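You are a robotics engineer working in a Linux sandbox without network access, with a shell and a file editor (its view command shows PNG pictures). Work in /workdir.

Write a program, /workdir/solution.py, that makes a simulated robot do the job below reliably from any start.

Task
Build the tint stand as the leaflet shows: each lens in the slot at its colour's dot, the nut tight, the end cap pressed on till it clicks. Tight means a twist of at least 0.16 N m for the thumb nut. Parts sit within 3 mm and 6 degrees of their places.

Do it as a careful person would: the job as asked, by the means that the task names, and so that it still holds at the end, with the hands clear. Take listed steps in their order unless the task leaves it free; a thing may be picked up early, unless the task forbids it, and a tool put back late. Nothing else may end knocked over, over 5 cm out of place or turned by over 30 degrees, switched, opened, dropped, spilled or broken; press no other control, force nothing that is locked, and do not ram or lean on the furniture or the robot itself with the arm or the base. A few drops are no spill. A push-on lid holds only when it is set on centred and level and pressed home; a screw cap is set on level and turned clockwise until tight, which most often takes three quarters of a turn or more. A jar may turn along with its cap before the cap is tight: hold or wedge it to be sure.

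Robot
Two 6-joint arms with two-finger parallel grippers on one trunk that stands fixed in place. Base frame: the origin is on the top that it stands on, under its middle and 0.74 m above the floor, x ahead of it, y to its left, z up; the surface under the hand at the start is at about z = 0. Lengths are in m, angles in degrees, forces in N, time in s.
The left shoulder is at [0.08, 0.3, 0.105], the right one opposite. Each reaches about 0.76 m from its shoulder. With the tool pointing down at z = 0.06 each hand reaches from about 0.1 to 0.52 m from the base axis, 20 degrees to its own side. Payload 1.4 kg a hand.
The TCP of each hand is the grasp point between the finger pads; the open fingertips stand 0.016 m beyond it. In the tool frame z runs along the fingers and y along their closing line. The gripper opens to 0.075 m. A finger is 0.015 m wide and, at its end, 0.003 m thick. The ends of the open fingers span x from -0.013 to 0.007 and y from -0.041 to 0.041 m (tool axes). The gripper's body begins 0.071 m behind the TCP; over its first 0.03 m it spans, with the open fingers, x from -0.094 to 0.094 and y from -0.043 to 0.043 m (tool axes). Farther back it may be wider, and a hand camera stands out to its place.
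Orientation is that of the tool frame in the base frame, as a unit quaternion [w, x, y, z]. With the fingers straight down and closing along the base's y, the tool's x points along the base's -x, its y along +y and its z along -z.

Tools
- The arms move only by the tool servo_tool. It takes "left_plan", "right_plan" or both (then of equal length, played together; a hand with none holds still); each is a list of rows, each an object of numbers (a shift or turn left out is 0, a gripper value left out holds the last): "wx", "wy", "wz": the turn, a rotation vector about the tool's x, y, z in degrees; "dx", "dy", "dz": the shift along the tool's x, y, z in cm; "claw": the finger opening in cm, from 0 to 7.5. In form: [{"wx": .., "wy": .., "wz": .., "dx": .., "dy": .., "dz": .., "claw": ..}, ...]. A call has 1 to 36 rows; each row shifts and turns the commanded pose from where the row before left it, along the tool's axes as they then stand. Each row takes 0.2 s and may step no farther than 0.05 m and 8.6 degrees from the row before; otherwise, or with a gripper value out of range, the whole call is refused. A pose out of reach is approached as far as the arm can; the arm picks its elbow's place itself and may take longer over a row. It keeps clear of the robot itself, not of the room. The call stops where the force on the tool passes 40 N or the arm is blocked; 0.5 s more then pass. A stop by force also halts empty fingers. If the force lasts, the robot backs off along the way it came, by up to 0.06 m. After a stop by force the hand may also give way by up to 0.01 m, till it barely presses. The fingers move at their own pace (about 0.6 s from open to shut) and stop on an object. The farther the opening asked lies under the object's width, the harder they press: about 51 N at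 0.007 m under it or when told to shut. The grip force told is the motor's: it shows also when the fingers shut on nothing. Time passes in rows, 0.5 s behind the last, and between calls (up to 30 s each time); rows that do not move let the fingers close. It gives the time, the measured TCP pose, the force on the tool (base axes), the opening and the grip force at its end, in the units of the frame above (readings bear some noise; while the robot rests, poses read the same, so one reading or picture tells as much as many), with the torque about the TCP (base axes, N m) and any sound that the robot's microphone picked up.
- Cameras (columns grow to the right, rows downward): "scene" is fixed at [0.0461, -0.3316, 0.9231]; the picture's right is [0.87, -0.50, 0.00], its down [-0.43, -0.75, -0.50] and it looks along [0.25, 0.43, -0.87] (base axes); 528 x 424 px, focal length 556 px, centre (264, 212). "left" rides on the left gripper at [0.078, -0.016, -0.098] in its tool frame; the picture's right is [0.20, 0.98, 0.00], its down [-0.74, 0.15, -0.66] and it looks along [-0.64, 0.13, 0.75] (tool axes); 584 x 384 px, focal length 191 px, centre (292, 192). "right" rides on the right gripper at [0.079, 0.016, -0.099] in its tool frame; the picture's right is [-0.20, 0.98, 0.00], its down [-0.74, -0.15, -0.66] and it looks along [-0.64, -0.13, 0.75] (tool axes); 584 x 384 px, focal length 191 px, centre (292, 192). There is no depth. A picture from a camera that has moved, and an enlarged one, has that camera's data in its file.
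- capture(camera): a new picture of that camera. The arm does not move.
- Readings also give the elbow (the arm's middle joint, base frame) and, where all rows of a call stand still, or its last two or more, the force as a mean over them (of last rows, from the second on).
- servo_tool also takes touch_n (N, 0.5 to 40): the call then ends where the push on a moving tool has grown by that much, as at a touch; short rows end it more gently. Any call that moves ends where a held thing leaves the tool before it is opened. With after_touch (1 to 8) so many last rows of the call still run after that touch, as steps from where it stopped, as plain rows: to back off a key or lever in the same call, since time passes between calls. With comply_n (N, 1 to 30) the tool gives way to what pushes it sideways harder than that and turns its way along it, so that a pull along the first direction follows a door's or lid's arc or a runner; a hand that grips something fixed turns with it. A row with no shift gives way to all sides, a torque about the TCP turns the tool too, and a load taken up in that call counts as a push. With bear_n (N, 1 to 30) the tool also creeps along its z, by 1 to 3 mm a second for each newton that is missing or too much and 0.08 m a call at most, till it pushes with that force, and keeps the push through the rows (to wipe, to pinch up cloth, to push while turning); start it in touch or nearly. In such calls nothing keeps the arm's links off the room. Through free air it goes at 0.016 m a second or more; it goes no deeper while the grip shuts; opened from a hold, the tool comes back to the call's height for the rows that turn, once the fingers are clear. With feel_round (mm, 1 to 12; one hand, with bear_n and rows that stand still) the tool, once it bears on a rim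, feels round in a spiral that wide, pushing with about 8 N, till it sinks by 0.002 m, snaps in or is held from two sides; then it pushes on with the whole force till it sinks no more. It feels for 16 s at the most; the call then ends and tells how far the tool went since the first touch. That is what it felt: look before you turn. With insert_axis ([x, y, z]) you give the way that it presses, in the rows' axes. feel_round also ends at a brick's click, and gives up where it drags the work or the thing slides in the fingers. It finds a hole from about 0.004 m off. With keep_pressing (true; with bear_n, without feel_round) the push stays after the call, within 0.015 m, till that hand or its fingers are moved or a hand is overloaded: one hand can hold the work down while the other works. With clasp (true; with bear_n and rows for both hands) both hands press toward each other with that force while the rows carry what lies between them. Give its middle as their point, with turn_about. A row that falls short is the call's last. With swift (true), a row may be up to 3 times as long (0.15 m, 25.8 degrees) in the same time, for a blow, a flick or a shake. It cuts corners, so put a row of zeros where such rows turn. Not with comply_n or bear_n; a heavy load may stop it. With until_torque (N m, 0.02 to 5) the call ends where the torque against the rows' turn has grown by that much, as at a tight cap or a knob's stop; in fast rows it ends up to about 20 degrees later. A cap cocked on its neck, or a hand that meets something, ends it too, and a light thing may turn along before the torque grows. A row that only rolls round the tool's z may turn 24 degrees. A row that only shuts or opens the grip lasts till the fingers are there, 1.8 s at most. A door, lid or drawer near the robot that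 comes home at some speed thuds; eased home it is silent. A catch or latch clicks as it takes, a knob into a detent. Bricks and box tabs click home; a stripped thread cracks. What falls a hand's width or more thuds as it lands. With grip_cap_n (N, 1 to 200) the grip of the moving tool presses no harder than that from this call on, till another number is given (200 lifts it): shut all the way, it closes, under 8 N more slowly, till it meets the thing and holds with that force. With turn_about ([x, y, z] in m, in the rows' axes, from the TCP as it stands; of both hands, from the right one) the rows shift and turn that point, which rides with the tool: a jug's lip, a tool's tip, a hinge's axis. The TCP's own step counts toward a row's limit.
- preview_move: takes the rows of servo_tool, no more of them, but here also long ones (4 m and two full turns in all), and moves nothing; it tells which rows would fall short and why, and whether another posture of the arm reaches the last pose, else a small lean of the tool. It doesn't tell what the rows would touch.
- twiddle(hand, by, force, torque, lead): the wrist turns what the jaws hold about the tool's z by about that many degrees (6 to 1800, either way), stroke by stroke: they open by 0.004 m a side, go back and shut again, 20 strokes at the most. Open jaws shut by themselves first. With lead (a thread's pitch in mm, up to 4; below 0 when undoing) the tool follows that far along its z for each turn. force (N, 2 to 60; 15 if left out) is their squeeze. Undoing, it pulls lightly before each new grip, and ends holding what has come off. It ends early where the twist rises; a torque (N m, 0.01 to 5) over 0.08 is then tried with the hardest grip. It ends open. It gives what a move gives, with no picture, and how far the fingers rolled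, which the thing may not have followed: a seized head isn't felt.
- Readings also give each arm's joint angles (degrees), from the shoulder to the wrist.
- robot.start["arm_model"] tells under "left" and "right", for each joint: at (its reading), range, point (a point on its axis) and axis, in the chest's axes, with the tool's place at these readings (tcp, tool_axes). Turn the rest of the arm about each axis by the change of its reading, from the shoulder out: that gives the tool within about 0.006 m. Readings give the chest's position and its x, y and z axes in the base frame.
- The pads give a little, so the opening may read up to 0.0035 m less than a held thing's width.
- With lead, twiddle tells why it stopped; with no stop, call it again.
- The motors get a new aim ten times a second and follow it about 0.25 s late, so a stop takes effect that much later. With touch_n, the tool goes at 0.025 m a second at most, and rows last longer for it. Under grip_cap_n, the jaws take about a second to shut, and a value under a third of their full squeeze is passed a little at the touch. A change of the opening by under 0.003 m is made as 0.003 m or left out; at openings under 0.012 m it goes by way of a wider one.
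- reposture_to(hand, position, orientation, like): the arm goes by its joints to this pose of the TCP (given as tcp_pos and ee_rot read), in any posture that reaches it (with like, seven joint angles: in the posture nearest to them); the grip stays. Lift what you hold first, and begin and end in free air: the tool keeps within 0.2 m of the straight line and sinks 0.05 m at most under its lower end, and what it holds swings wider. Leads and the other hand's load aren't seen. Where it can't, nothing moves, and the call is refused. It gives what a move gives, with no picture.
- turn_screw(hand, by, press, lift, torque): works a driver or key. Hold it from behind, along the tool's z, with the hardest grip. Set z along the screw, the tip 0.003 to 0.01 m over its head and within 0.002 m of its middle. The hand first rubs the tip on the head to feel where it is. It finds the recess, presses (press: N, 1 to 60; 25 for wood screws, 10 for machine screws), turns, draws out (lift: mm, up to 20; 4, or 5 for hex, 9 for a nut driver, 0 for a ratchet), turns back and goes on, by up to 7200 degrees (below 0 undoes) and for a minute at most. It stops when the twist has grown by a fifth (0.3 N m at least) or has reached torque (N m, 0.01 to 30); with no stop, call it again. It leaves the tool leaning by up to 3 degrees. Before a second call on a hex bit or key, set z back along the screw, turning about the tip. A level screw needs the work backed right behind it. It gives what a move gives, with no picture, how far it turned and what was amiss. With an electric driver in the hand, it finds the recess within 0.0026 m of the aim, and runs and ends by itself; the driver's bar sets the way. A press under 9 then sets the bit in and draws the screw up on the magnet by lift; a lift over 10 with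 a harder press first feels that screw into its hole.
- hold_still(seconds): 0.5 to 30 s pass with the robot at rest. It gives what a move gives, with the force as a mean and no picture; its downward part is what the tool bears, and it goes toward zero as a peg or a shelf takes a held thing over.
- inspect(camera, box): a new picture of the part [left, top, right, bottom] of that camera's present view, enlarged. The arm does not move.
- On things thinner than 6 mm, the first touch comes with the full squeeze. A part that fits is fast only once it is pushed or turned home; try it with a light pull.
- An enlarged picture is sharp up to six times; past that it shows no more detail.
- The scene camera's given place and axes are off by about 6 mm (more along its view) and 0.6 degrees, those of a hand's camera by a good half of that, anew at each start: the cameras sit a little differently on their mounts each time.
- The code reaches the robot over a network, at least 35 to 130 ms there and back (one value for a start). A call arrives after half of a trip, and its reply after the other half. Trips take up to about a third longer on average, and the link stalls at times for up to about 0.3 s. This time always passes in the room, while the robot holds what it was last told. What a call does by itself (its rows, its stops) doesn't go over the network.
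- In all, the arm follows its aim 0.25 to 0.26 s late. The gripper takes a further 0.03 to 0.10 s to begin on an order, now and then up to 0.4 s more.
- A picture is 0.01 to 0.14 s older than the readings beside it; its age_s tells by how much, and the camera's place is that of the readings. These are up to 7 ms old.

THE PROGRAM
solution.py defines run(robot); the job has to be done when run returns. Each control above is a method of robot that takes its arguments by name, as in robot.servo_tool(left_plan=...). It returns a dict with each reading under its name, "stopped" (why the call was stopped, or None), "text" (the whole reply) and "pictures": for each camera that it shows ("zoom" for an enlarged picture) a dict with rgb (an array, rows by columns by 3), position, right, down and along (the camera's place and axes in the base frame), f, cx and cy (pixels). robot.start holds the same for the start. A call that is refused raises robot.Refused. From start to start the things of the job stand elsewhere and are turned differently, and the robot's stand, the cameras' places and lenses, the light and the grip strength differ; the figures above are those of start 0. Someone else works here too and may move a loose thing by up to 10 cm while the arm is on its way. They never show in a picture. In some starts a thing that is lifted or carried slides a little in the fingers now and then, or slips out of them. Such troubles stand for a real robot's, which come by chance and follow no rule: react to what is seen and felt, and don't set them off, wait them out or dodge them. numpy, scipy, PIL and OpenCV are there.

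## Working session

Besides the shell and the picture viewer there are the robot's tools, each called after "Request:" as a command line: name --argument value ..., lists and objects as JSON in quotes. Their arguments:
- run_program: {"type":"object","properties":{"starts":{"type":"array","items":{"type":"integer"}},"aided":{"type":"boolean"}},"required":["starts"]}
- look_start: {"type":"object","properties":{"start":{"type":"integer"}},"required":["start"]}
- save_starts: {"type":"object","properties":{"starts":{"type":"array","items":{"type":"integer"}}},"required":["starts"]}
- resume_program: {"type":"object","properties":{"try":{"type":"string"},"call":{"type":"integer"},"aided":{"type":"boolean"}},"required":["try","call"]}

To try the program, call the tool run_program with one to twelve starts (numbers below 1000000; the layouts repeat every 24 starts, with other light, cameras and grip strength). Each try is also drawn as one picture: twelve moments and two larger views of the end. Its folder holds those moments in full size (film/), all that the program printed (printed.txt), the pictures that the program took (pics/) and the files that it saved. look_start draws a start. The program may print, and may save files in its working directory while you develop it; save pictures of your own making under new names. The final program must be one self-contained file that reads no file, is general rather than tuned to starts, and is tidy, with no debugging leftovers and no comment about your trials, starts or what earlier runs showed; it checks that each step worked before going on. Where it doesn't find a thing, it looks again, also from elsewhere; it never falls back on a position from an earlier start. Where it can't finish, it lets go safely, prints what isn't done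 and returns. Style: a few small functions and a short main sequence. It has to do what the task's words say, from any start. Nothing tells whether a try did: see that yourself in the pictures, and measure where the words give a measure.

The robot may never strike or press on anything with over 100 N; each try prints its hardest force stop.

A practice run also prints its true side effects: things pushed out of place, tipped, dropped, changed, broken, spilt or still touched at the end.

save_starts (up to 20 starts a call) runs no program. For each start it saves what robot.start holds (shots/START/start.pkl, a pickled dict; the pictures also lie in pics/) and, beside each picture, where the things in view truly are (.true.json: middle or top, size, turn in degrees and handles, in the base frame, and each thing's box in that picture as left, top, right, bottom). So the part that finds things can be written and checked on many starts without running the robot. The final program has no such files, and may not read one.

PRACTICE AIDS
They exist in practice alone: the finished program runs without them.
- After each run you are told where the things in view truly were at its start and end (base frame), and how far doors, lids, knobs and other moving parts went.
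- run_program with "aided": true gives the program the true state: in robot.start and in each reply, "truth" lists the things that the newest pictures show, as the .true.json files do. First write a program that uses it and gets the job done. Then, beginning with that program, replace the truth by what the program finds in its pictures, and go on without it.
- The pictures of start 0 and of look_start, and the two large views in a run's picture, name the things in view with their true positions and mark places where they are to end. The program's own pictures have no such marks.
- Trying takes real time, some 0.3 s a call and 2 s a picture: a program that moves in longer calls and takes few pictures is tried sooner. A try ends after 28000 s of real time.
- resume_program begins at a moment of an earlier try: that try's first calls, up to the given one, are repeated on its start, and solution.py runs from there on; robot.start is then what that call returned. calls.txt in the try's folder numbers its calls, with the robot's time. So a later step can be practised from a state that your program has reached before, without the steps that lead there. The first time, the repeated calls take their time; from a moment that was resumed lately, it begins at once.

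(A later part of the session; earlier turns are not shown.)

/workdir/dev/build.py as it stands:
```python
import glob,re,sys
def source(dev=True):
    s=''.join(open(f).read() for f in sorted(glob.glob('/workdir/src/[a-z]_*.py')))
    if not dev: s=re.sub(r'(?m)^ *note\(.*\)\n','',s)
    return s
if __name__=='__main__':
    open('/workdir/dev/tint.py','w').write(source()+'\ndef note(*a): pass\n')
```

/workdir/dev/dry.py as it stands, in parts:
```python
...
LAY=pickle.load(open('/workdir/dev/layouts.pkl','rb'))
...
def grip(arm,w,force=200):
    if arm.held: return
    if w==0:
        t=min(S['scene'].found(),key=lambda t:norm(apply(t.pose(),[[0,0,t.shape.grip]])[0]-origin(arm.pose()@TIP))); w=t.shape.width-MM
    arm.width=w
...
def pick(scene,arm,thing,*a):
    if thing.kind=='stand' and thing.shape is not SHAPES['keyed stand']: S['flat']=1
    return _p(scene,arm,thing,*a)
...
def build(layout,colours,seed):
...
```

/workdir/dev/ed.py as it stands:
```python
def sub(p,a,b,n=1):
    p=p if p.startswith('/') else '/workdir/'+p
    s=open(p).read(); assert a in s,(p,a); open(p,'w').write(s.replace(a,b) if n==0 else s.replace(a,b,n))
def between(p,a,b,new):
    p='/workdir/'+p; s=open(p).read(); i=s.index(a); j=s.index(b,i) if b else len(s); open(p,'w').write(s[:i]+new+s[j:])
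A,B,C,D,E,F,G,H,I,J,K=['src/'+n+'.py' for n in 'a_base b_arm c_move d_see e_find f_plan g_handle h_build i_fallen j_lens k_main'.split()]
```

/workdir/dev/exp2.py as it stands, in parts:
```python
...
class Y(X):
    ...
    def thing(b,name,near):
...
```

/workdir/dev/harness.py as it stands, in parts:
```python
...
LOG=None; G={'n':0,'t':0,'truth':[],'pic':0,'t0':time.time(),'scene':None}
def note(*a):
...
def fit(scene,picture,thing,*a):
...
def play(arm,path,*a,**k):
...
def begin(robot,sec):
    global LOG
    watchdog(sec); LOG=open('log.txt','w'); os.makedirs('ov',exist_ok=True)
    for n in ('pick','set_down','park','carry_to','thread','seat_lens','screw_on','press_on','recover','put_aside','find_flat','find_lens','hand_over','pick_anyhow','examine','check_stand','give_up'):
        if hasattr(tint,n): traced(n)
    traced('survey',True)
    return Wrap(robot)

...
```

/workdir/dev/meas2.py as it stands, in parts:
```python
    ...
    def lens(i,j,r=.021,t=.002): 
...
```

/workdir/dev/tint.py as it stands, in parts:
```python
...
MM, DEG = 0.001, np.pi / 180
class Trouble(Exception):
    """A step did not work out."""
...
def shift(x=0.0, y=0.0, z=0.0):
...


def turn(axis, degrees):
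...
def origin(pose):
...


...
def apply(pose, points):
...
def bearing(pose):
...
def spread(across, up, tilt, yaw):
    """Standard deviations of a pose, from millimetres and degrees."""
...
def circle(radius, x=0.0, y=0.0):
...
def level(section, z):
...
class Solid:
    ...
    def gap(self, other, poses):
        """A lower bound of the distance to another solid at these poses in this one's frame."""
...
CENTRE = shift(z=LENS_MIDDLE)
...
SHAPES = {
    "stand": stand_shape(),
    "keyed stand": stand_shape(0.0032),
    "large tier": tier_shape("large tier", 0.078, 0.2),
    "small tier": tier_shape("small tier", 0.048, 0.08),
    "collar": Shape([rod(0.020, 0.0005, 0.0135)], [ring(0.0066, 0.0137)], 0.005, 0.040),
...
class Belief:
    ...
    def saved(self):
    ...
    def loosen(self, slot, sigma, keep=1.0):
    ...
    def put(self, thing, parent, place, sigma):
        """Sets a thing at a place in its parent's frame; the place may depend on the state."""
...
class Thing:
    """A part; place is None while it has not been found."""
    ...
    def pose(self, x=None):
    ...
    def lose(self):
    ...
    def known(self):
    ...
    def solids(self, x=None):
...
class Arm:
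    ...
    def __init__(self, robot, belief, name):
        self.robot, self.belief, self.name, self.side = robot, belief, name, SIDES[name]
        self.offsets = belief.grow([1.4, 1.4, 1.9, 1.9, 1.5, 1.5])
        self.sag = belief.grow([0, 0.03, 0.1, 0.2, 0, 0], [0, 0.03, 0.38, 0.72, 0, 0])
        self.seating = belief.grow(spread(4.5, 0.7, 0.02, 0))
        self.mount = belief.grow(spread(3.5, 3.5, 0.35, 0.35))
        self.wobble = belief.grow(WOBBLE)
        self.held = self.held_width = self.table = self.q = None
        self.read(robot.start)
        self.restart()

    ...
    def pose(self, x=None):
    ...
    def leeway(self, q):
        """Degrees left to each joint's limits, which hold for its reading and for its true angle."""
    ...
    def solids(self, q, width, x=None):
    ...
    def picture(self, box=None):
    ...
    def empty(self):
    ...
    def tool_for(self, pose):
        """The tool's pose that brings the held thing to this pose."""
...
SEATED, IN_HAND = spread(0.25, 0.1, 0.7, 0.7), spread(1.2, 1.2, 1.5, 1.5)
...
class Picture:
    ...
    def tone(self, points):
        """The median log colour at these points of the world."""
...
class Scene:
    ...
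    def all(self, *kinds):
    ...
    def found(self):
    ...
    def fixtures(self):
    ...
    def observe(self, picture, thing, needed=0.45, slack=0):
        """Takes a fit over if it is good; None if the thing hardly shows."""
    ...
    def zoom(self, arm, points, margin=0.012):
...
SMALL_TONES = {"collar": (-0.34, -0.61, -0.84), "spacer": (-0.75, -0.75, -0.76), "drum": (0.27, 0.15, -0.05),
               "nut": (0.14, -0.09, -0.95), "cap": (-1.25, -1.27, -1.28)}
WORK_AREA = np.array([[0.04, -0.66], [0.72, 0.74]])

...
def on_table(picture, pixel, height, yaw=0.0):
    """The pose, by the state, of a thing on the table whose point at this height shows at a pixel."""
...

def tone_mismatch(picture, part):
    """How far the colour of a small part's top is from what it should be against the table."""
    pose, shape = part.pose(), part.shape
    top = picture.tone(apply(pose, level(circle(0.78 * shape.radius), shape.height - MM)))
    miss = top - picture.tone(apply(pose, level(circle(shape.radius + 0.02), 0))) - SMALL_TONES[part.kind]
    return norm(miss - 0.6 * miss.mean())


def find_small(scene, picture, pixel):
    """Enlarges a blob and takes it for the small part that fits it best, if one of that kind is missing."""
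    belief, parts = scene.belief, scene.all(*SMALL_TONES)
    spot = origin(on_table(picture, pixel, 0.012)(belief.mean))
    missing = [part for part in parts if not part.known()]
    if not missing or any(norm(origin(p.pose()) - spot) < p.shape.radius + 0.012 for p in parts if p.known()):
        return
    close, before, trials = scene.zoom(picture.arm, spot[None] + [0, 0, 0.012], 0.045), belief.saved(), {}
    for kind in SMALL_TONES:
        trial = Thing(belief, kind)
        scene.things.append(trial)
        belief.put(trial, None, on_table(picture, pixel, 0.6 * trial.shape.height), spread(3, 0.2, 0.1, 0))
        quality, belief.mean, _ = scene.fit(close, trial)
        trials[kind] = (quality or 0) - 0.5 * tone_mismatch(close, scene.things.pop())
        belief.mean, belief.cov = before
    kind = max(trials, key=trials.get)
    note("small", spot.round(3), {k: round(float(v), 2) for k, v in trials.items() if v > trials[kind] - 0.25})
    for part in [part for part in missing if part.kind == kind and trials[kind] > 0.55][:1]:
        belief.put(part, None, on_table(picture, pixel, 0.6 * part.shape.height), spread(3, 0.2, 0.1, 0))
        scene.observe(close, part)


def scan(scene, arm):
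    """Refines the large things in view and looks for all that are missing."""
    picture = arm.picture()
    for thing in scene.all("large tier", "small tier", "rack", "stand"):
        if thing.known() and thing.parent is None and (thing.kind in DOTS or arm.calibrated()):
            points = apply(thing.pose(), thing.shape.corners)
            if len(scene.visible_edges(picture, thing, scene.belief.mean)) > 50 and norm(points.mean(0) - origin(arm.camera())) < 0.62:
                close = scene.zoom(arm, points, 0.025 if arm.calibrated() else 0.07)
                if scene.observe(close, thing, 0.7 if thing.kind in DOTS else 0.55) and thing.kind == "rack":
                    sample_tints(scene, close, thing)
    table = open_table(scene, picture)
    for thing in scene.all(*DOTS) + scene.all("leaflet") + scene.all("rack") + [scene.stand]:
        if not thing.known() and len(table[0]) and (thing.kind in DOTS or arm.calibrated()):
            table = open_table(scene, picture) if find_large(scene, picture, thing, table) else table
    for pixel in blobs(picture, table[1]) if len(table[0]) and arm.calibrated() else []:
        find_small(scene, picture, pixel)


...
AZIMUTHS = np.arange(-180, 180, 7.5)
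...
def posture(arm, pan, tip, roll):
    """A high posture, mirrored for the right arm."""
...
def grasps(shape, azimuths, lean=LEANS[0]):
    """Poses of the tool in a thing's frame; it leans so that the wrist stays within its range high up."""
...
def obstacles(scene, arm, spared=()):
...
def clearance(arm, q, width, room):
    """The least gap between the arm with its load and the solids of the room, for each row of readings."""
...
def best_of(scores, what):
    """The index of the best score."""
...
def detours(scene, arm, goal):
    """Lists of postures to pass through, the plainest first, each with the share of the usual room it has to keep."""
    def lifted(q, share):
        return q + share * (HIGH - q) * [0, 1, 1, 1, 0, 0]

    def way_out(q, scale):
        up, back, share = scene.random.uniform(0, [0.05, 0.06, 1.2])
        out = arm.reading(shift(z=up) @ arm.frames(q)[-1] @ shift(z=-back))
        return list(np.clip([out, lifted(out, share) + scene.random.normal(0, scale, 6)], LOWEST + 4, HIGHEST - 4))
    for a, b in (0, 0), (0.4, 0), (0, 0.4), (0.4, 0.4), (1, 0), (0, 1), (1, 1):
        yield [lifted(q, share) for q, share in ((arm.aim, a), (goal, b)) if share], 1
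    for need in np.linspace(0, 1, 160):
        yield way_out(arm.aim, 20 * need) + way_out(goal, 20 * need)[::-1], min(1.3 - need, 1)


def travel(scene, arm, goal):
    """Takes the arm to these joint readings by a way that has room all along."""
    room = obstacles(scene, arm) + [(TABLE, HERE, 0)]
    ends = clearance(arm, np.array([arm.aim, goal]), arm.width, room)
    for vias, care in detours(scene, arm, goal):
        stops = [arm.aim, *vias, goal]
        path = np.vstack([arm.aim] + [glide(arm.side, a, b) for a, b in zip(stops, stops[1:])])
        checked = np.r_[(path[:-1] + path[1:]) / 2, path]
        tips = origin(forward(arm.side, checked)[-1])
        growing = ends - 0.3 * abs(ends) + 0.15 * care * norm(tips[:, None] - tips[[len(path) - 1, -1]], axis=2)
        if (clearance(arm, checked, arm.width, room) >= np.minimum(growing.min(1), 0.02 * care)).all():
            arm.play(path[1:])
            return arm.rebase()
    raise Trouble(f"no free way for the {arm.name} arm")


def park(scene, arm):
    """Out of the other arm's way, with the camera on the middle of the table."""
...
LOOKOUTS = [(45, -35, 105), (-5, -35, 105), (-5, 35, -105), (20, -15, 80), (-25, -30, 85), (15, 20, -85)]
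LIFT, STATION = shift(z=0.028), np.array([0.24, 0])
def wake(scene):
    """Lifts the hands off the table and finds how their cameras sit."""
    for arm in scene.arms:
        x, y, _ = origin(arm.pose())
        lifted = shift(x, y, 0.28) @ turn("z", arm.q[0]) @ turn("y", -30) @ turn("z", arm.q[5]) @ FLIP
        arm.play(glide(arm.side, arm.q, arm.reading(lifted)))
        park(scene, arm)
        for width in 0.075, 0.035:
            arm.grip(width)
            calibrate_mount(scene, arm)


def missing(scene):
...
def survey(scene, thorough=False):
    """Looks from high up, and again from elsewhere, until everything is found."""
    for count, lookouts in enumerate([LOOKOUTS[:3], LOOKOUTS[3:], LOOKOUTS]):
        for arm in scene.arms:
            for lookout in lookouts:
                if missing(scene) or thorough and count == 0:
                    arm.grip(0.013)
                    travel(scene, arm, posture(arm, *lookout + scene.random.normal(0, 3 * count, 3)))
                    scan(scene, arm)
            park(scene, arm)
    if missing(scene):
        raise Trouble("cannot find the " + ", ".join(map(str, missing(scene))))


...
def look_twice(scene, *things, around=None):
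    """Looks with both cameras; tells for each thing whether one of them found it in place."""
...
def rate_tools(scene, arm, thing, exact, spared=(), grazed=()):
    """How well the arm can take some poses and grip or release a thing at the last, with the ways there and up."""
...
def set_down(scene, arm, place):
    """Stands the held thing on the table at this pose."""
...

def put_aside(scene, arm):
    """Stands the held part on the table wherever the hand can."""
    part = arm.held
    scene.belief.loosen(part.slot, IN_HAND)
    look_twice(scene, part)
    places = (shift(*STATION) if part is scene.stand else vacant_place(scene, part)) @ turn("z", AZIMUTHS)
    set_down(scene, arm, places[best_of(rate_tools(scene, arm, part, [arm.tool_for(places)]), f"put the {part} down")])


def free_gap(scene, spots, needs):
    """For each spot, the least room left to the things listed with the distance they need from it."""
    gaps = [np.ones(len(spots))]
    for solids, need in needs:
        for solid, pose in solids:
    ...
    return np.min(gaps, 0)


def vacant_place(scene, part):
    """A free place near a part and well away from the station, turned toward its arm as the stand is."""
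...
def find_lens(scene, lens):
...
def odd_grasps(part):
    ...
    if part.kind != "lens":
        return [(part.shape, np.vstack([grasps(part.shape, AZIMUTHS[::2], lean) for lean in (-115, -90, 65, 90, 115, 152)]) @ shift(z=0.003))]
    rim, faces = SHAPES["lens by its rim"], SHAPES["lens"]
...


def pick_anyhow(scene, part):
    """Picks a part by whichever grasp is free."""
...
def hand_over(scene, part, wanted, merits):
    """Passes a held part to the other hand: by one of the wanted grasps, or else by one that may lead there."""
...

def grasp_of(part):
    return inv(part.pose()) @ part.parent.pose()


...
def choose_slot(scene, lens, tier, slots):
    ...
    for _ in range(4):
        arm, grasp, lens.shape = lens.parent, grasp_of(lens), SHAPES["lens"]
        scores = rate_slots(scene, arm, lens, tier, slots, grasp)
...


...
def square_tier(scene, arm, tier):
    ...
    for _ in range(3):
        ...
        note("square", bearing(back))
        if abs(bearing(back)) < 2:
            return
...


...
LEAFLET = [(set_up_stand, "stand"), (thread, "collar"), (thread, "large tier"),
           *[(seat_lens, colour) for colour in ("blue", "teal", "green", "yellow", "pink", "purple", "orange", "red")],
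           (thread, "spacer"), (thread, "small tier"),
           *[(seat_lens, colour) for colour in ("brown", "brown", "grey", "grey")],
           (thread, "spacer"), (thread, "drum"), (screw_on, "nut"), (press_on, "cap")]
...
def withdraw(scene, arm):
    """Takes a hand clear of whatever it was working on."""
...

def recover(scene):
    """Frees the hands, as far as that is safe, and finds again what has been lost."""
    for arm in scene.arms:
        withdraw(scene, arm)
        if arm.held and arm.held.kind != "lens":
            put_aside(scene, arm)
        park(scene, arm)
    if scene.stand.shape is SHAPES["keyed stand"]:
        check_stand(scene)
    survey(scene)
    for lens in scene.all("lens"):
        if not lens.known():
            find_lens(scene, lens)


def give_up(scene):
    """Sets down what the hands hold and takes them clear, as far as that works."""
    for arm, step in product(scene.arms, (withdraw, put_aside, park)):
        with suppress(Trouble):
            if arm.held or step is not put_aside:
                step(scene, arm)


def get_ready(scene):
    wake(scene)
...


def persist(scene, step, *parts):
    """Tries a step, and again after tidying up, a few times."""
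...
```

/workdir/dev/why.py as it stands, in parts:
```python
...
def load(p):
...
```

```bash
cd /workdir && sed -n '/^\[52[0-9] /,/^\[57[0-9] /p' runs/054_start28/log.txt | cut -c1-220 | head -70
```

```text
[520 924s]   fit right spacer 0.96 moved [ 0.1  0.1  0.   0.  -0.   0.2] 
[520 924s] park right
[522 927s]   fit left spacer 0.94 moved [-0.  -0.1  0.  -0.   0.  -0.2] 
[523 927s]   fit right spacer 0.93 moved [-0.1  0.  -0.   0.  -0.  -0.1] 
[523 927s] CHECKPOINT 523 DONE spacer real 1098 cpu 116
[523 927s]    stack [('spindle base', [0.24, -0.004, 0.1], -1.0, 0), ('large tier', [0.24, -0.004, 0.043], 1.0, 0), ('small tier', [0.198, -0.206, 0.015], -34.0, 0)]
[523 927s] pick left small tier
[526 935s]   fit left small tier 0.97 moved [-0.  -0.   0.1 -0.  -0.   0. ] err [7.4 1.1 0.1] dyaw 2 tilt 0 z [0.0, 0.03]
[531 942s]   fit left small tier 0.94 moved [-0. -0.  0.  0. -0.  0.] err [7.4 1.2 0.2] dyaw 2 tilt 0 z [0.0, 0.03]
[535 948s] stop time: 948.5
left_tcp_pos: [0.1876, -0.2182, 0.0734]
left_ee_rot: [0.22, 0.563, 0.779, -0.165]
left_wrist_force: [-0.3, -1.1, -2.4]
left_ft_torque: [-0.05, -0.03, 0.05]
left_grip_width: 0.0
left_finger_force: 37.6
left_joint angles: [76.5, 40.6, 0.0, 64.3, 43.3, 92.0, 4.2]
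left_elbow: [0.105, 0.114, 0.305]
right_tcp_pos: [0.306, -0.2547, 0.2549]
right_ee_rot: [0.241, -0.511, 0.822, 0.071]
right_wrist_force: [0.6, 0.4, -0.6]
right_ft_torque: [-0.08, -0.05, 0.0]
right_grip_width: 0.048
right_finger_force: 0.0
right_joint angles: [5.6, -12.5, 0.0, 86.1, 84.2, 70.8, -54.4]
right_elbow: [0.023, -0.3039, 0.3631]
left joints allow a turn about the tool's z of: [120.0, -110.0]
chest position: [0.0, -0.0001, 0.1051]
chest axes: [[1.0, 0.0, 0.0], [0.0, 1.0, 0.0], [0.0, 0.0, 1.0]]
stopped in row 7 (left hand): the held thing left the tool; the commanded pose is now the measured one
[535 948s] !! Trouble in pick the left arm was stopped: stopped in row 7 (left hand): the held thing left the tool; the commanded pose is now the measured one
[535 948s] !! trouble the left arm was stopped: stopped in row 7 (left hand): the held thing left the tool; the commanded pose is now the measured one
[535 948s] recover
[537 952s] park left
[537 952s] !! Trouble in park no free way for the left arm
[537 952s] !! Trouble in recover no free way for the left arm
[537 952s] !! trouble no free way for the left arm
[537 952s] recover
[539 962s] park left
[539 962s] !! Trouble in park no free way for the left arm
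[539 962s] !! Trouble in recover no free way for the left arm
[539 962s] !! trouble no free way for the left arm
[539 962s] recover
[541 971s] park left
[542 977s] park right
[543 979s] check_stand
[544 979s]   fit left collar None moved [ 0.  0.  0. -0. -0. -0.] err [ 3.6  0.9 -0.1] dyaw 2 tilt 0 z [0.014, 0.028]
[544 979s]   fit left large tier 0.92 moved [-1.7  0.4 -0.1 -0.  -0.1  0.3] err [4.5 2.5 1.3] dyaw 2 tilt 0 z [0.028, 0.058]
[544 979s]   fit left stand 0.76 moved [0.3 0.1 0.  0.  0.  0. ] err [ 4.2  2.1 -0.4] dyaw 3 tilt 0 z [0.0, 0.199]
[545 979s]   fit right collar None moved [-0.  0.  0. -0.  0. -0.] err [ 4.   2.2 -0.1] dyaw 2 tilt 0 z [0.014, 0.028]
[545 979s]   fit right large tier 0.86 moved [ 0.4 -0.8 -0.1 -0.   0.1 -0.1] err [3.5 2.3 1. ] dyaw 2 tilt 0 z [0.028, 0.058]
[545 979s]   fit right stand 0.66 moved [-0.4  0.1  0.  -0.   0.   0.1] err [ 3.5  2.1 -0.4] dyaw 3 tilt 0 z [0.0, 0.199]
[545 979s]   fit right stand 0.72 moved [-0.5  0.2  0.  -0.   0.   0.3] err [ 3.6  2.3 -0.4] dyaw 3 tilt 0 z [0.0, 0.199]
[545 979s]   fit right stand 0.7 moved [-1.2  0.3 -0.  -0.   0.   0.3] err [ 3.7  3.  -0.4] dyaw 3 tilt 0 z [0.0, 0.199]
[545 979s] survey
[550 991s]   fit left rack 0.86 moved [ 0.  -0.2 -0.1 -0.  -0.  -0. ] 
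[551 991s]   fit left stand 0.91 moved [ 0.4 -0.8  0.1 -0.   0.   0.3] err [ 2.9  1.7 -0.3] dyaw 3 tilt 0 z [0.0, 0.199]
[556 997s]   fit left rack 0.91 moved [ 0.  -0.1 -0.  -0.  -0.  -0. ] 
[557 997s]   fit left stand 0.92 moved [ 0.7 -0.3 -0.  -0.  -0.   0. ] err [ 2.7  1.  -0.3] dyaw 3 tilt 0 z [0.0, 0.199]
[558 997s]   fit left small tier 0.94 moved [  0.2   3.    0.   -0.1   0.  -36.5] err [ 7.3 -2.  -0. ] dyaw 91 tilt 0 z [0.0, 0.03]
[558 997s] orient small tier [0.95 1.   0.95 1.  ] [0.42 0.45 0.24 0.88]
[558 997s] park left
[560 1008s] park right
[561 1009s] park left
[562 1011s] park right
[563 1012s] park left
[564 1014s] park right
[565 1016s] pick right small tier
[568 1022s]   fit right small tier 0.97 moved [-1.9 -1.4  0.1 -0.   0.  -0.1] err [7.3 0.4 0.1] dyaw 1 tilt 0 z [0.0, 0.03]
[570 1024s]   fit right small tier 0.95 moved [-0.  -0.2  0.  -0.  -0.  -0.1] err [7.2 0.5 0.1] dyaw 1 tilt 0 z [0.0, 0.03]
```

```bash
cd /workdir && sed -n '/^\[39[0-9] /,/^\[44[2-9] /p' runs/054_start25/log.txt | cut -c1-200 | head -90
```

```text
[390 679s]   fit right rack 0.74 moved [ 0.1  0.   0.  -0.  -0.   0. ] 
[391 679s]   fit right purple lens 0.84 moved [ 0.1 -0.   0.  -0.   0.3  0. ] err [-8.1 -3.3  0. ] dyaw -90 tilt 0 z [0.006, 0.057]
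[395 685s]   fit right purple lens 0.79 moved [-0.2  0.1 -0.6 -0.1  0.7 -0.1] err [-8.3 -4.1  1. ] dyaw -91 tilt 0 z [0.033, 0.083]
[395 685s] lens choice dips [(9.5, 7.5), (-9.5, 7.5)]
[397 693s]   fit right large tier 0.95 moved [-0.1 -0.1  0.3 -0.2  0.2 -0.2] err [-4.7 -1.2  1.2] dyaw -1 tilt 0 z [0.028, 0.058]
[397 693s]   fit right purple lens 0.79 moved [-0.1  0.2 -0.3  0.4  0.6 -0.2] err [-3.9  0.3  2.9] dyaw -91 tilt 12 z [0.053, 0.11]
[398 693s]   fit left large tier 0.94 moved [-0.   0.  -0.1  0.1 -0.1 -0. ] err [-4.6 -1.1  1.2] dyaw -1 tilt 0 z [0.028, 0.058]
[398 693s]   fit left purple lens 0.82 moved [ 0.3  0.1 -0.2 -0.4 -0.2  0.1] err [-4.1  0.6  2.5] dyaw -91 tilt 12 z [0.053, 0.11]
[398 693s] line up [-5.4  0.4  7.9 -0.4  0.5  0.3]
[400 696s]   fit right large tier 0.94 moved [-0.  -0.   0.  -0.1  0.1 -0. ] err [-4.7 -1.1  1.2] dyaw -1 tilt 0 z [0.028, 0.058]
[400 696s]   fit right purple lens 0.84 moved [-0.1  0.   0.   0.1  0.2 -0. ] err [-4.1  0.4  2.3] dyaw -91 tilt 12 z [0.044, 0.1]
[401 696s]   fit left large tier 0.96 moved [ 0.  -0.  -0.   0.  -0.1  0. ] err [-4.7 -1.1  1.2] dyaw -1 tilt 0 z [0.028, 0.058]
[401 696s]   fit left purple lens 0.78 moved [ 0.1 -0.1 -0.1 -0.1 -0.2  0. ] err [-4.1 -0.5  2.2] dyaw -91 tilt 12 z [0.044, 0.1]
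[401 696s] line up [ 0.2 -0.3 -0.9  0.1 -0.  -0. ]
[407 711s]   fit left large tier 0.96 moved [ 0.   0.1  0.   1.1 -0.2 -6.5] err [-4.9 -0.   1.3] dyaw -0 tilt 1 z [0.026, 0.06]
[407 711s]   fit left purple lens 0.79 moved [-0.6 -0.7  0.8 -0.2 -0.2  0.1] err [-4.3 -1.1  1.9] dyaw -90 tilt 2 z [0.04, 0.092]
[408 711s]   fit right large tier 1.0 moved [ 0.  0. -0. -0.  0.  0.] err [-4.9 -0.1  1.2] dyaw -0 tilt 1 z [0.026, 0.06]
[408 711s]   fit right purple lens 0.79 moved [-0.   0.  -0.   0.   0.1  0. ] err [-4.2 -0.3  2.5] dyaw -91 tilt 2 z [0.04, 0.092]
[408 711s] PECK (9.5, 7.5) [-1.8455 -2.4362 10.4829  0.9151 -1.7581  6.3477] [-2.0, -2.6, 17.4]
[410 714s]   fit right large tier 0.93 moved [-0.  -0.   0.  -0.2  0.1 -0.8] err [-4.9 -0.1  1.3] dyaw -0 tilt 0 z [0.028, 0.058]
[410 714s]   fit right purple lens 0.8 moved [-0.1  0.  -0.1  0.2  0.2 -0.1] err [-4.9  0.9  1.5] dyaw -90 tilt 1 z [0.048, 0.099]
[411 714s]   fit left large tier 0.95 moved [ 0.   0.1  0.  -0.3  0.1  0.1] err [-4.7 -0.2  1.3] dyaw 0 tilt 0 z [0.028, 0.058]
[411 714s]   fit left purple lens 0.92 moved [-0.  -0.1  0.  -0.1 -0.2 -0. ] err [-4.5  0.7  1.9] dyaw -90 tilt 1 z [0.048, 0.099]
[411 714s] line up [-2.9  1.2  0.4  6.9  9.8  1.6]
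[416 727s]   fit left large tier 0.95 moved [ 0.   0.   0.   0.5 -0.1 -1.9] err [-4.8 -0.1  1.3] dyaw 0 tilt 1 z [0.027, 0.059]
[416 727s]   fit left purple lens 0.98 moved [-1.3  0.6  1.5 -0.  -0.  -1. ] err [-5.2 -1.7  2.7] dyaw -92 tilt 2 z [0.041, 0.092]
[417 727s]   fit right large tier 0.68 moved [ 0.  -0.  -0.  -0.1  0.  -0. ] err [-4.7 -0.2  1.3] dyaw 0 tilt 1 z [0.027, 0.059]
[417 727s]   fit right large tier 0.99 moved [ 1.9 -0.6  0.  -0.1 -0.  -0.8] err [-5.6 -1.9  1.3] dyaw -1 tilt 1 z [0.027, 0.059]
[417 727s]   fit right purple lens 0.77 moved [0. 0. 0. 0. 0. 0.] err [-4.8 -0.4  2.5] dyaw -92 tilt 2 z [0.04, 0.092]
[417 727s] PECK (-9.5, 7.5) [ 4.1419 -1.7468 10.3177 -0.5296 -1.2354  1.9349] [-2.0, -5.0, 18.2]
[419 731s]   fit right large tier 0.93 moved [-0.   0.   0.  -0.1  0.1  0.5] err [-5.5 -1.9  1.3] dyaw -1 tilt 0 z [0.028, 0.058]
[419 731s]   fit right purple lens 0.8 moved [-0.1  0.  -0.1  0.   0.3  0.1] err [-5.2 -0.4  1.7] dyaw -92 tilt 2 z [0.048, 0.099]
[420 731s]   fit left large tier 0.96 moved [-1.6  0.6 -0.  -0.3  0.   1.2] err [-4.6 -0.4  1.3] dyaw -0 tilt 0 z [0.028, 0.058]
[420 731s]   fit left purple lens 0.99 moved [ 0.1 -0.1 -0.1 -0.2 -0.1  0.2] err [-4.4  0.   1.8] dyaw -91 tilt 2 z [0.048, 0.099]
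[420 731s] line up [ 4.7 -0.5  0.4  6.3 -9.2 -1.3]
[425 738s]   fit right large tier 0.96 moved [-0.2  0.1  0.1 -0.1  0.   0. ] err [-4.4 -0.3  1.4] dyaw -0 tilt 0 z [0.028, 0.058]
[425 738s]   fit right purple lens 0.82 moved [-0.1  0.  -0.   0.   0.3 -0. ] err [-4.6  0.2  2.1] dyaw -90 tilt 12 z [0.044, 0.1]
[426 738s]   fit left large tier 0.98 moved [-0.1  0.   0.  -0.1 -0.   0. ] err [-4.4 -0.2  1.4] dyaw -0 tilt 0 z [0.028, 0.058]
[426 738s]   fit left purple lens 0.8 moved [ 0.1  0.  -0.  -0.1 -0.2  0.1] err [-4.6  0.2  2.1] dyaw -90 tilt 12 z [0.044, 0.1]
[426 738s] line up [ 0.2  1.3 -0.5  0.1 -0.  -0.1]
[430 750s]   fit left large tier 0.96 moved [-0.   0.1 -0.   0.6 -0.1 -0.9] err [-4.5 -0.1  1.4] dyaw 0 tilt 1 z [0.027, 0.059]
[430 750s]   fit left purple lens 0.99 moved [-0.2 -1.3  0.8 -0.4 -0.1  0.5] err [-4.5 -0.4  1. ] dyaw -90 tilt 2 z [0.04, 0.092]
[431 750s]   fit right large tier 0.98 moved [ 0.   0.  -0.   0.1 -0.   0. ] err [-4.5 -0.2  1.3] dyaw 0 tilt 1 z [0.027, 0.059]
[431 750s]   fit right purple lens 0.8 moved [-0.  0. -0.  0.  0. -0.] err [-4.3  0.8  2. ] dyaw -90 tilt 2 z [0.04, 0.092]
[431 750s] PECK (9.5, 7.5) [ 2.5158 -2.3135  9.9058  0.2637 -1.2381  0.9726] [-2.8, -4.8, 19.6]
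[433 753s]   fit right large tier 0.96 moved [-0.  -0.   0.  -0.1  0.   0.6] err [-4.5 -0.1  1.4] dyaw -0 tilt 0 z [0.028, 0.058]
[433 753s]   fit right purple lens 0.8 moved [-0.1 -0.  -0.1  0.   0.2 -0.1] err [-4.4  0.   0.8] dyaw -90 tilt 1 z [0.047, 0.098]
[434 753s]   fit left large tier 0.94 moved [ 0.   0.1  0.  -0.4  0.1  0.1] err [-4.3 -0.2  1.4] dyaw -0 tilt 0 z [0.028, 0.058]
[434 753s]   fit left purple lens 1.0 moved [-0.1 -0.3  0.  -0.2 -0.1  0.5] err [-4.  -0.3  1.1] dyaw -90 tilt 1 z [0.047, 0.098]
[434 753s] line up [-2.   1.6 -0.5  7.   9.7  0.2]
[440 768s]   fit left large tier 0.97 moved [-0.   0.   0.1 -0.1 -0.  -0.5] err [-4.2 -0.2  1.5] dyaw -1 tilt 0 z [0.028, 0.058]
[440 768s]   fit left purple lens 0.93 moved [ 0.8 -0.1 -0.6 -0.2 -0.   0.3] err [-4.3  0.8  2.2] dyaw -90 tilt 1 z [0.032, 0.083]
[441 768s]   fit right large tier 0.98 moved [-0. -0. -0. -0.  0. -0.] err [-4.3 -0.2  1.5] dyaw -1 tilt 0 z [0.028, 0.058]
[441 768s]   fit right purple lens 0.89 moved [ 0. -0.  0. -0.  0. -0.] err [-4.3  0.5  2. ] dyaw -90 tilt 1 z [0.032, 0.083]
[441 768s] PECK (-9.5, 7.5) [ 0.8244 -0.496   0.1585 -0.5747 -0.1177  0.3296] [-3.0, -2.4, -0.9]
[441 768s] square 9.09909030733794 [('spind', 0.0), ('large', -8.0)] [0, 0, 0, 0, 1, 4]
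[443 770s]   fit left large tier 0.94 moved [ 0.1  0.1 -0.1  0.  -0.  -2. ] err [-4.2 -1.2  1.4] dyaw -1 tilt 0 z [0.028, 0.058]
```

```bash
cd /workdir && cat dev/why.py; ls runs/054_start25/ov | sed -n '/^040[0-9]/p' | head -30; grep -n "def " dev/vis.py
```

```text
import sys; sys.path.insert(0,'/workdir/dev')
from harness import *
def load(p):
    class R: pass
    return restore(R(),p)
if __name__=='__main__':
  import glob
  for s in (1,2,3,4,5):
    for p in sorted(glob.glob('/workdir/runs/049_start%d/ck_*.pkl'%s),key=lambda p:int(p.split('_')[-1][:-4])):
        scene=load(p)
        if len(scene.done)==3: break
    st=scene.all('small tier')[0]; scene.belief.put(st,scene.stand,shift(z=.086),np.zeros(6))
    out=[]
    for lens in scene.all('lens'):
        tier=next(t for t in scene.all(*DOTS) if lens.colour in DOTS[t.kind]); slots=free_slots(scene,lens,tier)
        best=[]
        for sl in (slots,) if len(slots)==2 else (slots[:2],slots[2:]):
            sc=np.array([[rate_grasps(scene,arm,lens,grasps(lens.shape,np.array([0,180]),l))+rate_slots(scene,arm,lens,tier,sl,grasps(lens.shape,0,l)).max() for l in LEANS] for arm in scene.arms])
            best.append('%.1f/%d'%(sc.max(),np.isfinite(sc).sum()))
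        out.append(lens.colour+' '+','.join(best))
    print(s,out)
0400_222_large_tier.jpg
0400_223_lens.jpg
0401_224_large_tier.jpg
0401_225_lens.jpg
0407_226_large_tier.jpg
0407_227_lens.jpg
0408_228_large_tier.jpg
0408_229_lens.jpg
3:def pix(p,Xc): return Xc[...,:2]/np.maximum(Xc[...,2:],1e-4)*p['f']+[p['cx']-0.5,p['cy']-0.5]
4:def apply(T,X): return np.asarray(X)@T[:3,:3].T+T[:3,3]
5:def circle(r,z,n=48,c=(0,0),a0=0,a1=360):
8:def segment(A,B,n):
11:def moved(T,E): return np.c_[apply(T,E[:,:3]),E[:,3:6]@T[:3,:3].T]
12:def image(p,blur=0.8):
16:def sample(img,U):
21:def normals(p,Ec):
25:def find_edges(p,u,n,reach):
39:def overlay(p,Ec,scale=2,col=(0,255,0),img=None):
44:def sheet(imgs,n,path,sc=1):
```

```bash
cd /workdir && cat > tmp.py <<'EOF'
import sys; sys.path.insert(0,'dev')
from why import *
scene=load('runs/054_start28/ck_523.pkl'); arm=scene.arms[0]
P=[json.loads(l) for l in open('runs/054_start28/plays.jsonl')]
for p in P:
    if 523<p['n']<543: print(p['n'],p['side'],np.round(p['q'],1),p['pos'])
scene.all('small tier')[0].lose()
goal=posture(arm,-5,-20,-55)
for n in 525,535,537,539,541:
    p=[p for p in P if p['n']<=n and p['side']==1][-1]; q=np.array(p['aim'])
    room=obstacles(scene,arm)+[(TABLE,HERE,0)]
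    g=[(round(float(clearance(arm,q[None],.02,[r])[0]*1000),1),k-len(room)) for k,r in enumerate(room)]
    print(n,sorted(g)[:5],arm.leeway(q).round(0))
print([(str(t),origin(t.pose()).round(3)) for t in scene.found() if t.kind!='lens'])
print(len(scene.fixtures()),len(arm.solids(q,.02)))
EOF
python3 tmp.py
```

```text
525 1 [-77.1  33.6  70.4  44.3   3.5   4.5] [0.1802, -0.1928, 0.0964]
527 1 [-76.7  37.4  72.1  38.6   2.2   4.7] [0.1828, -0.2063, 0.0619]
528 1 [-76.6  38.3  70.3  39.2   2.3   4.6] [0.185, -0.2108, 0.064]
529 1 [-76.7  37.9  71.6  38.7   2.4   4.6] [0.1836, -0.2077, 0.0607]
530 1 [-76.8  37.8  71.3  38.7   2.6   4.6] [0.1834, -0.209, 0.0629]
532 1 [-76.6  40.1  70.9  36.4   2.3   4.9] [0.1868, -0.2178, 0.0498]
533 1 [-76.6  40.9  69.6  37.5   2.3   4.4] [0.1872, -0.2181, 0.0477]
535 1 [-76.4  40.6  64.2  43.3   2.    4.2] [0.1876, -0.2182, 0.0734]
537 1 [-76.7  35.7  64.5  48.2   2.2   4.5] [0.1816, -0.1999, 0.1077]
539 1 [-76.9  31.6  63.   53.6   2.2   4.7] [0.1755, -0.183, 0.1425]
541 1 [-77.3  28.4  59.7  60.3   2.7   4.9] [0.169, -0.1643, 0.1778]
542 1 [ -5.3 -12.4  86.6  84.4 -19.8 -54.9] [0.3043, 0.2545, 0.2523]
525 [(19.7, -10), (21.3, -11), (24.7, -16), (26.3, -15), (28.3, -5)] [ 71.  85.  52.  41.  85. 113.]
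535 [(4.3, -10), (8.5, -15), (8.5, -11), (12.8, -5), (15.5, -12)] [ 72.  77.  44.  42.  86. 114.]
537 [(4.5, -10), (7.7, -11), (9.1, -15), (13.0, -5), (14.7, -12)] [ 71.  82.  45.  37.  86. 114.]
539 [(0.9, -15), (1.6, -10), (10.1, -5), (13.2, -11), (13.3, -12)] [ 71.  87.  43.  31.  86. 113.]
541 [(3.8, -10), (6.1, -15), (10.2, -11), (10.3, -5), (11.8, -12)] [ 71.  90.  40.  25.  86. 113.]
[('large tier', array([ 0.244, -0.003,  0.03 ])), ('rack', array([ 0.446,  0.213, -0.   ])), ('rack', array([ 0.469, -0.275, -0.   ])), ('stand', array([ 0.243, -0.003,  0.   ])), ('leaflet', array([ 0.536, -0.026,  0.   ])), ('collar', array([ 0.244, -0.003,  0.014])), ('spacer', array([ 0.244, -0.003,  0.058])), ('spacer', array([ 0.549, -0.284,  0.   ])), ('drum', array([0.476, 0.031, 0.   ])), ('nut', array([ 0.375, -0.237, -0.   ])), ('cap', array([ 0.332, -0.403,  0.   ]))]
5 15
```

```bash
cd /workdir && cat > tmp.py <<'EOF'
import sys; sys.path.insert(0,'dev')
from ed import *
sub(C,"self.held = self.held_width = self.table = self.q = None","self.held = self.held_width = self.table = self.q = None\n        self.way_back = []")
sub(F,"""        yield way_out(arm.aim, 20 * need) + way_out(goal, 20 * need)[::-1], min(1.3 - need, 1)
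""","""        yield way_out(arm.aim, 20 * need) + way_out(goal, 20 * need)[::-1], min(1.3 - need, 1)
    for need in np.linspace(0, 1, 40):
        yield arm.way_back + way_out(goal, 20 * need)[::-1], 0.6 - need / 2
""")
sub(F,"""            arm.play(path[1:])
""","""            arm.way_back = stops[::-1]
            arm.play(path[1:])
""")
sub(J,"if abs(bearing(back)) < 2:","if abs(bearing(back)) < 1.4:")
between(E,"def tone_mismatch","def scan",'''def tone_mismatch(picture, part):
    """How far the colour of a small part is from what it should be against the table."""
    pose, shape = part.pose(), part.shape
    own = level(circle(0.78 * shape.radius), shape.height - MM) if upright(part) else level(circle(0.003), shape.height / 2)
    miss = picture.tone(apply(pose, own)) - picture.tone(level(circle(shape.radius + 0.02, *origin(pose)[:2]), 0)) - SMALL_TONES[part.kind]
    return norm(miss - 0.6 * miss.mean())


def upright(part):
    return part.pose()[2, 2] > 0.9


def rest(scene, picture, pixel, part, tilt, yaw):
    """Puts a small part on the table at a pixel: upright, on its side or upside down."""
    height = part.shape.radius if tilt == 90 else part.shape.height / 2
    place, tipped = on_table(picture, pixel, 1.2 * height, yaw), turn("y", tilt) @ shift(z=-part.shape.height / 2)
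    sigma = spread(3, 0.2, 0.1, 12 * (tilt == 90)).reshape(2, 3) @ abs(tipped[:3, :3])
    scene.belief.put(part, None, lambda x: place(x) @ shift(z=height) @ tipped, sigma.ravel())


def rate_guess(scene, picture, close, pixel, kind, tilt, yaw):
    """How well a small part that rests in this way suits an enlarged picture."""
    belief, before = scene.belief, scene.belief.saved()
    scene.things.append(Thing(belief, kind))
    rest(scene, picture, pixel, scene.things[-1], tilt, yaw)
    quality, belief.mean, _ = scene.fit(close, scene.things[-1])
    score = (quality or 0) - 0.5 * tone_mismatch(close, scene.things.pop()) - 0.08 * (tilt == 180)
    belief.mean, belief.cov = before
    return score


def find_small(scene, picture, pixel):
    """Enlarges a blob and takes it for the small part that fits it best, if one of that kind is missing."""
    parts, spot = scene.all(*SMALL_TONES), origin(on_table(picture, pixel, 0.012)(scene.belief.mean))
    wanted = {part.kind: part for part in parts if not part.known()}
    if not wanted or any(norm(origin(p.pose()) - spot) < p.shape.radius + 0.012 for p in parts if p.known()):
        return
    close = scene.zoom(picture.arm, spot[None] + [0, 0, 0.012], 0.045)
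    guesses = [(kind, 0, 0) for kind in SMALL_TONES]
    guesses += [(kind, *way) for kind, part in wanted.items() if part.lost_at is not None for way in TOPPLED]
    scores = [rate_guess(scene, picture, close, pixel, *guess) for guess in guesses]
    kind, *way = guesses[np.argmax(scores)]
    note("small", spot.round(3), {g: round(float(v), 2) for g, v in zip(guesses, scores) if v > max(scores) - 0.25})
    if kind in wanted and max(scores) > 0.55:
        rest(scene, picture, pixel, wanted[kind], *way)
        scene.observe(close, wanted[kind])


''')
sub(E,"WORK_AREA = ","TOPPLED = [(180, 0)] + [(90, yaw) for yaw in range(0, 360, 30)]\nWORK_AREA = ")
sub(G,"""    for count, lookouts in enumerate([LOOKOUTS[:3], LOOKOUTS[3:], LOOKOUTS]):
        for arm in scene.arms:
            for lookout in lookouts:
                if missing(scene) or thorough and count == 0:
                    arm.grip(0.013)
                    travel(scene, arm, posture(arm, *lookout + scene.random.normal(0, 3 * count, 3)))
                    scan(scene, arm)
            park(scene, arm)
    if missing(scene):
        raise Trouble("cannot find the " + ", ".join(map(str, missing(scene))))
""","""    for (count, lookouts), arm in product(enumerate([LOOKOUTS[:3], LOOKOUTS[3:], LOOKOUTS]), scene.arms):
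        if not (missing(scene) or thorough and count == 0):
            return
        arm.grip(0.013)
        for lookout in lookouts:
            if missing(scene) or thorough and count == 0:
                travel(scene, arm, posture(arm, *lookout + scene.random.normal(0, 3 * count, 3)))
                scan(scene, arm)
        park(scene, arm)
    if missing(scene):
        raise Trouble("cannot find the " + ", ".join(map(str, missing(scene))))
""")
between(G,"def put_aside","def free_gap","")
between(I,"def grasp_of",None,'''def put_aside(scene, part):
    """Stands a held part on the table, by way of the other hand if it is held awkwardly."""
    scene.belief.loosen(part.slot, IN_HAND)
    look_twice(scene, part)
    places = (shift(*STATION) if part is scene.stand else vacant_place(scene, part)) @ turn("z", AZIMUTHS)
    for _ in range(4):
        scores = rate_tools(scene, part.parent, part, [part.parent.tool_for(places)])
        if scores.max() > -np.inf or part.shape.mass:
            return set_down(scene, part.parent, places[best_of(scores, f"put the {part} down")])
        hand_over(scene, part, grasps(part.shape, AZIMUTHS), np.zeros(len(AZIMUTHS)))
    raise Trouble(f"no pose to put the {part} down")


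def stand_up(scene, part):
    pick_anyhow(scene, part)
    put_aside(scene, part)
    for arm in scene.arms:
        park(scene, arm)
''')
sub(I,"for lean in (-115, -90, 65, 90, 115, 152)","for lean in (-115, -90, 48, 65, 90, 115, 152)")
sub(J,"arm, grasp, lens.shape = lens.parent, grasp_of(lens), SHAPES[\"lens\"]","arm, grasp, lens.shape = lens.parent, inv(lens.pose()) @ lens.parent.pose(), SHAPES[\"lens\"]")
sub(K,"""            put_aside(scene, arm)
        park(scene, arm)
""","""            put_aside(scene, arm.held)
    for arm in scene.arms:
        park(scene, arm)
""")
sub(K,"""    for lens in scene.all("lens"):
        if not lens.known():
            find_lens(scene, lens)
""","""    for thing in scene.things:
        if not thing.known():
            find_lens(scene, thing)
        elif thing.kind in SMALL_TONES and not upright(thing):
            stand_up(scene, thing)
""")
sub(K,"""    for arm, step in product(scene.arms, (withdraw, put_aside, park)):
        with suppress(Trouble):
            if arm.held or step is not put_aside:
                step(scene, arm)
""","""    for arm in scene.arms:
        with suppress(Trouble):
            withdraw(scene, arm)
            if arm.held:
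                put_aside(scene, arm.held)
    for arm in scene.arms:
        with suppress(Trouble):
            park(scene, arm)
""")
sub(K,"""def recover(scene):
    \"\"\"Frees the hands, as far as that is safe, and finds again what has been lost.\"\"\"
    for arm in scene.arms:
        withdraw(scene, arm)
        if arm.held and arm.held.kind != "lens":
            put_aside(scene, arm.held)
    for arm in scene.arms:
        park(scene, arm)
""","""def clear_hands(scene, keep=()):
    \"\"\"Sets down what the hands hold, unless it is of a kind to keep, and parks the arms, as far as that works.\"\"\"
    for arm in scene.arms:
        with suppress(Trouble):
            withdraw(scene, arm)
            if arm.held and arm.held.kind not in keep:
                put_aside(scene, arm.held)
    for arm in scene.arms:
        with suppress(Trouble):
            park(scene, arm)


def recover(scene):
    \"\"\"Frees the hands, finds again what has been lost and stands up what has toppled.\"\"\"
    clear_hands(scene, keep=["lens"])
    if any(arm.held and (arm.empty() or arm.held.kind != "lens") for arm in scene.arms):
        raise Trouble("cannot free the hands")
""")
between(K,"def give_up","def get_ready","")
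sub(K,"give_up(scene)","clear_hands(scene)")
sub('dev/harness.py',"'give_up')","'clear_hands','stand_up')")
EOF
python3 tmp.py && python3 dev/build.py && cat > dev/dry2.py <<'EOF'
"""dry run of recoveries"""
from dry import *
import traceback
def fall_lens(scene,lens,rng,how):
    rack=lens.parent; p=origin(lens.pose()); lens.lose()
    for _ in range(300):
        yaw=rng.uniform(0,360); xy=p[:2]+rng.normal(0,.04,2)
        loc=apply(inv(rack.pose()),np.array([[*xy,0]]))[0]
        on=abs(loc[0])<.07 and abs(loc[1])<.03
        P=shift(*xy,.002+.014*on)@turn('z',yaw)@turn('x',90)@inv(CENTRE)
        ok=all(s.gap(m,(inv(q)@P)[None])[0]>-.0005 for t in scene.found() for s,q in t.solids() for m in lens.shape.solids)
        if ok and on==(how==1): break
    scene.belief.put(lens,None,P,np.zeros(6)); return origin(P@CENTRE),on
for s in map(int,sys.argv[1:]):
    rng=np.random.default_rng(s); scene=build(*LAY[s],s); tint.get_ready(scene); done=[]
    tint.check_stand=lambda scene:None
    for i,(step,name) in enumerate(LEAFLET):
        part=next(t for t in scene.things if name in(t.kind,t.colour) and t not in done); S['step']=name; LOG.clear(); t=time.time(); info=None
        try:
            if part.kind=='lens' and rng.random()<.4: info=fall_lens(scene,part,rng,rng.integers(2))
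            if part.kind in('spacer','drum','nut','cap'):
                x,y,_=origin(part.pose()); tilt=180 if part.kind in('nut','cap') and rng.random()<.3 else 90; info=(x,y,tilt)
                scene.belief.put(part,None,shift(x,y,part.shape.radius if tilt==90 else part.shape.height/2)@turn('z',rng.uniform(0,360))@turn('y',tilt)@shift(z=-part.shape.height/2),np.zeros(6))
                tint.persist(scene,lambda scene:tint.recover(scene))
            tint.persist(scene,step,part); r='ok'
        except Trouble as e:
            r='FAIL %s'%e; tint.clear_hands(scene)
        done.append(part)
        if info is not None:
            print(s,name,info,r,'%.0fs'%(time.time()-t),flush=True)
            for l in LOG: print('     ',l[:170])
        if r!='ok' and part.kind!='lens': break
EOF
sed -i "s/t=min(S\['scene'\].found(),key=lambda t:norm(apply(t.pose(),\[\[0,0,t.shape.grip\]\])\[0\]-origin(arm.pose()@TIP))); w=t.shape.width-MM/w=S['picking'].shape.width-MM/; s/    if thing.kind=='stand' and thing.shape is not SHAPES\['keyed stand'\]: S\['flat'\]=1/    S['picking']=thing/" dev/dry.py && cd dev && (timeout 560 python3 dry2.py 0 2 > ../o1.txt 2>&1 & timeout 560 python3 dry2.py 1 3 > ../o2.txt 2>&1; wait); cat ../o1.txt ../o2.txt
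```

```text
0 teal (array([ 0.422, -0.019,  0.002]), np.False_) ok 2s
      anyhow [np.float64(-3.6), np.float64(-inf), np.float64(-3.6), np.float64(-inf)] [ 0.001  0.011  0.031  1.074  1.399 -1.399]
      handing left 0.004 [ 0.005 -0.     0.051 -3.048  0.     0.76 ] [ -44.216   -1.381   80.502   70.001  -41.388 -100.149] 0.0023167433947203445 17.340451676544404
0 yellow (array([ 0.377, -0.139,  0.002]), np.False_) ok 10s
      anyhow [np.float64(-inf), np.float64(-inf), np.float64(-3.9), np.float64(-inf)] [-0.     0.011  0.033  1.462 -1.462  1.023]
      handing right 0.004 [-0.002  0.     0.052  0.     2.897  0.   ] [ 31.877   0.872  88.362  50.615  36.228 -61.974] 0.009419299527399682 25.317705795875163
      !! trouble no free way for the left arm
0 pink (array([0.385, 0.425, 0.016]), np.True_) ok 2s
      anyhow [np.float64(-3.2), np.float64(-inf), np.float64(-inf), np.float64(-inf)] [ 0.001  0.011  0.031  0.914  1.584 -1.584]
      handing left 0.004 [ 0.005  0.     0.051 -0.    -2.897 -0.   ] [-41.098 -21.953 119.531   6.706 -27.437 -59.169] 0.0053980862432647615 51.85659507724736
0 purple (array([ 0.403, -0.25 ,  0.002]), np.False_) ok 2s
      anyhow [np.float64(-inf), np.float64(-inf), np.float64(-3.2), np.float64(-inf)] [ 0.001  0.011  0.028  0.914 -1.584  1.584]
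      handing right 0.004 [ 0.002 -0.     0.052 -3.118  0.     0.383] [ 26.736  13.826  76.74   52.859  45.32  -96.729] 0.008419366338579827 21.27057837606671
0 orange (array([0.419, 0.314, 0.016]), np.True_) ok 13s
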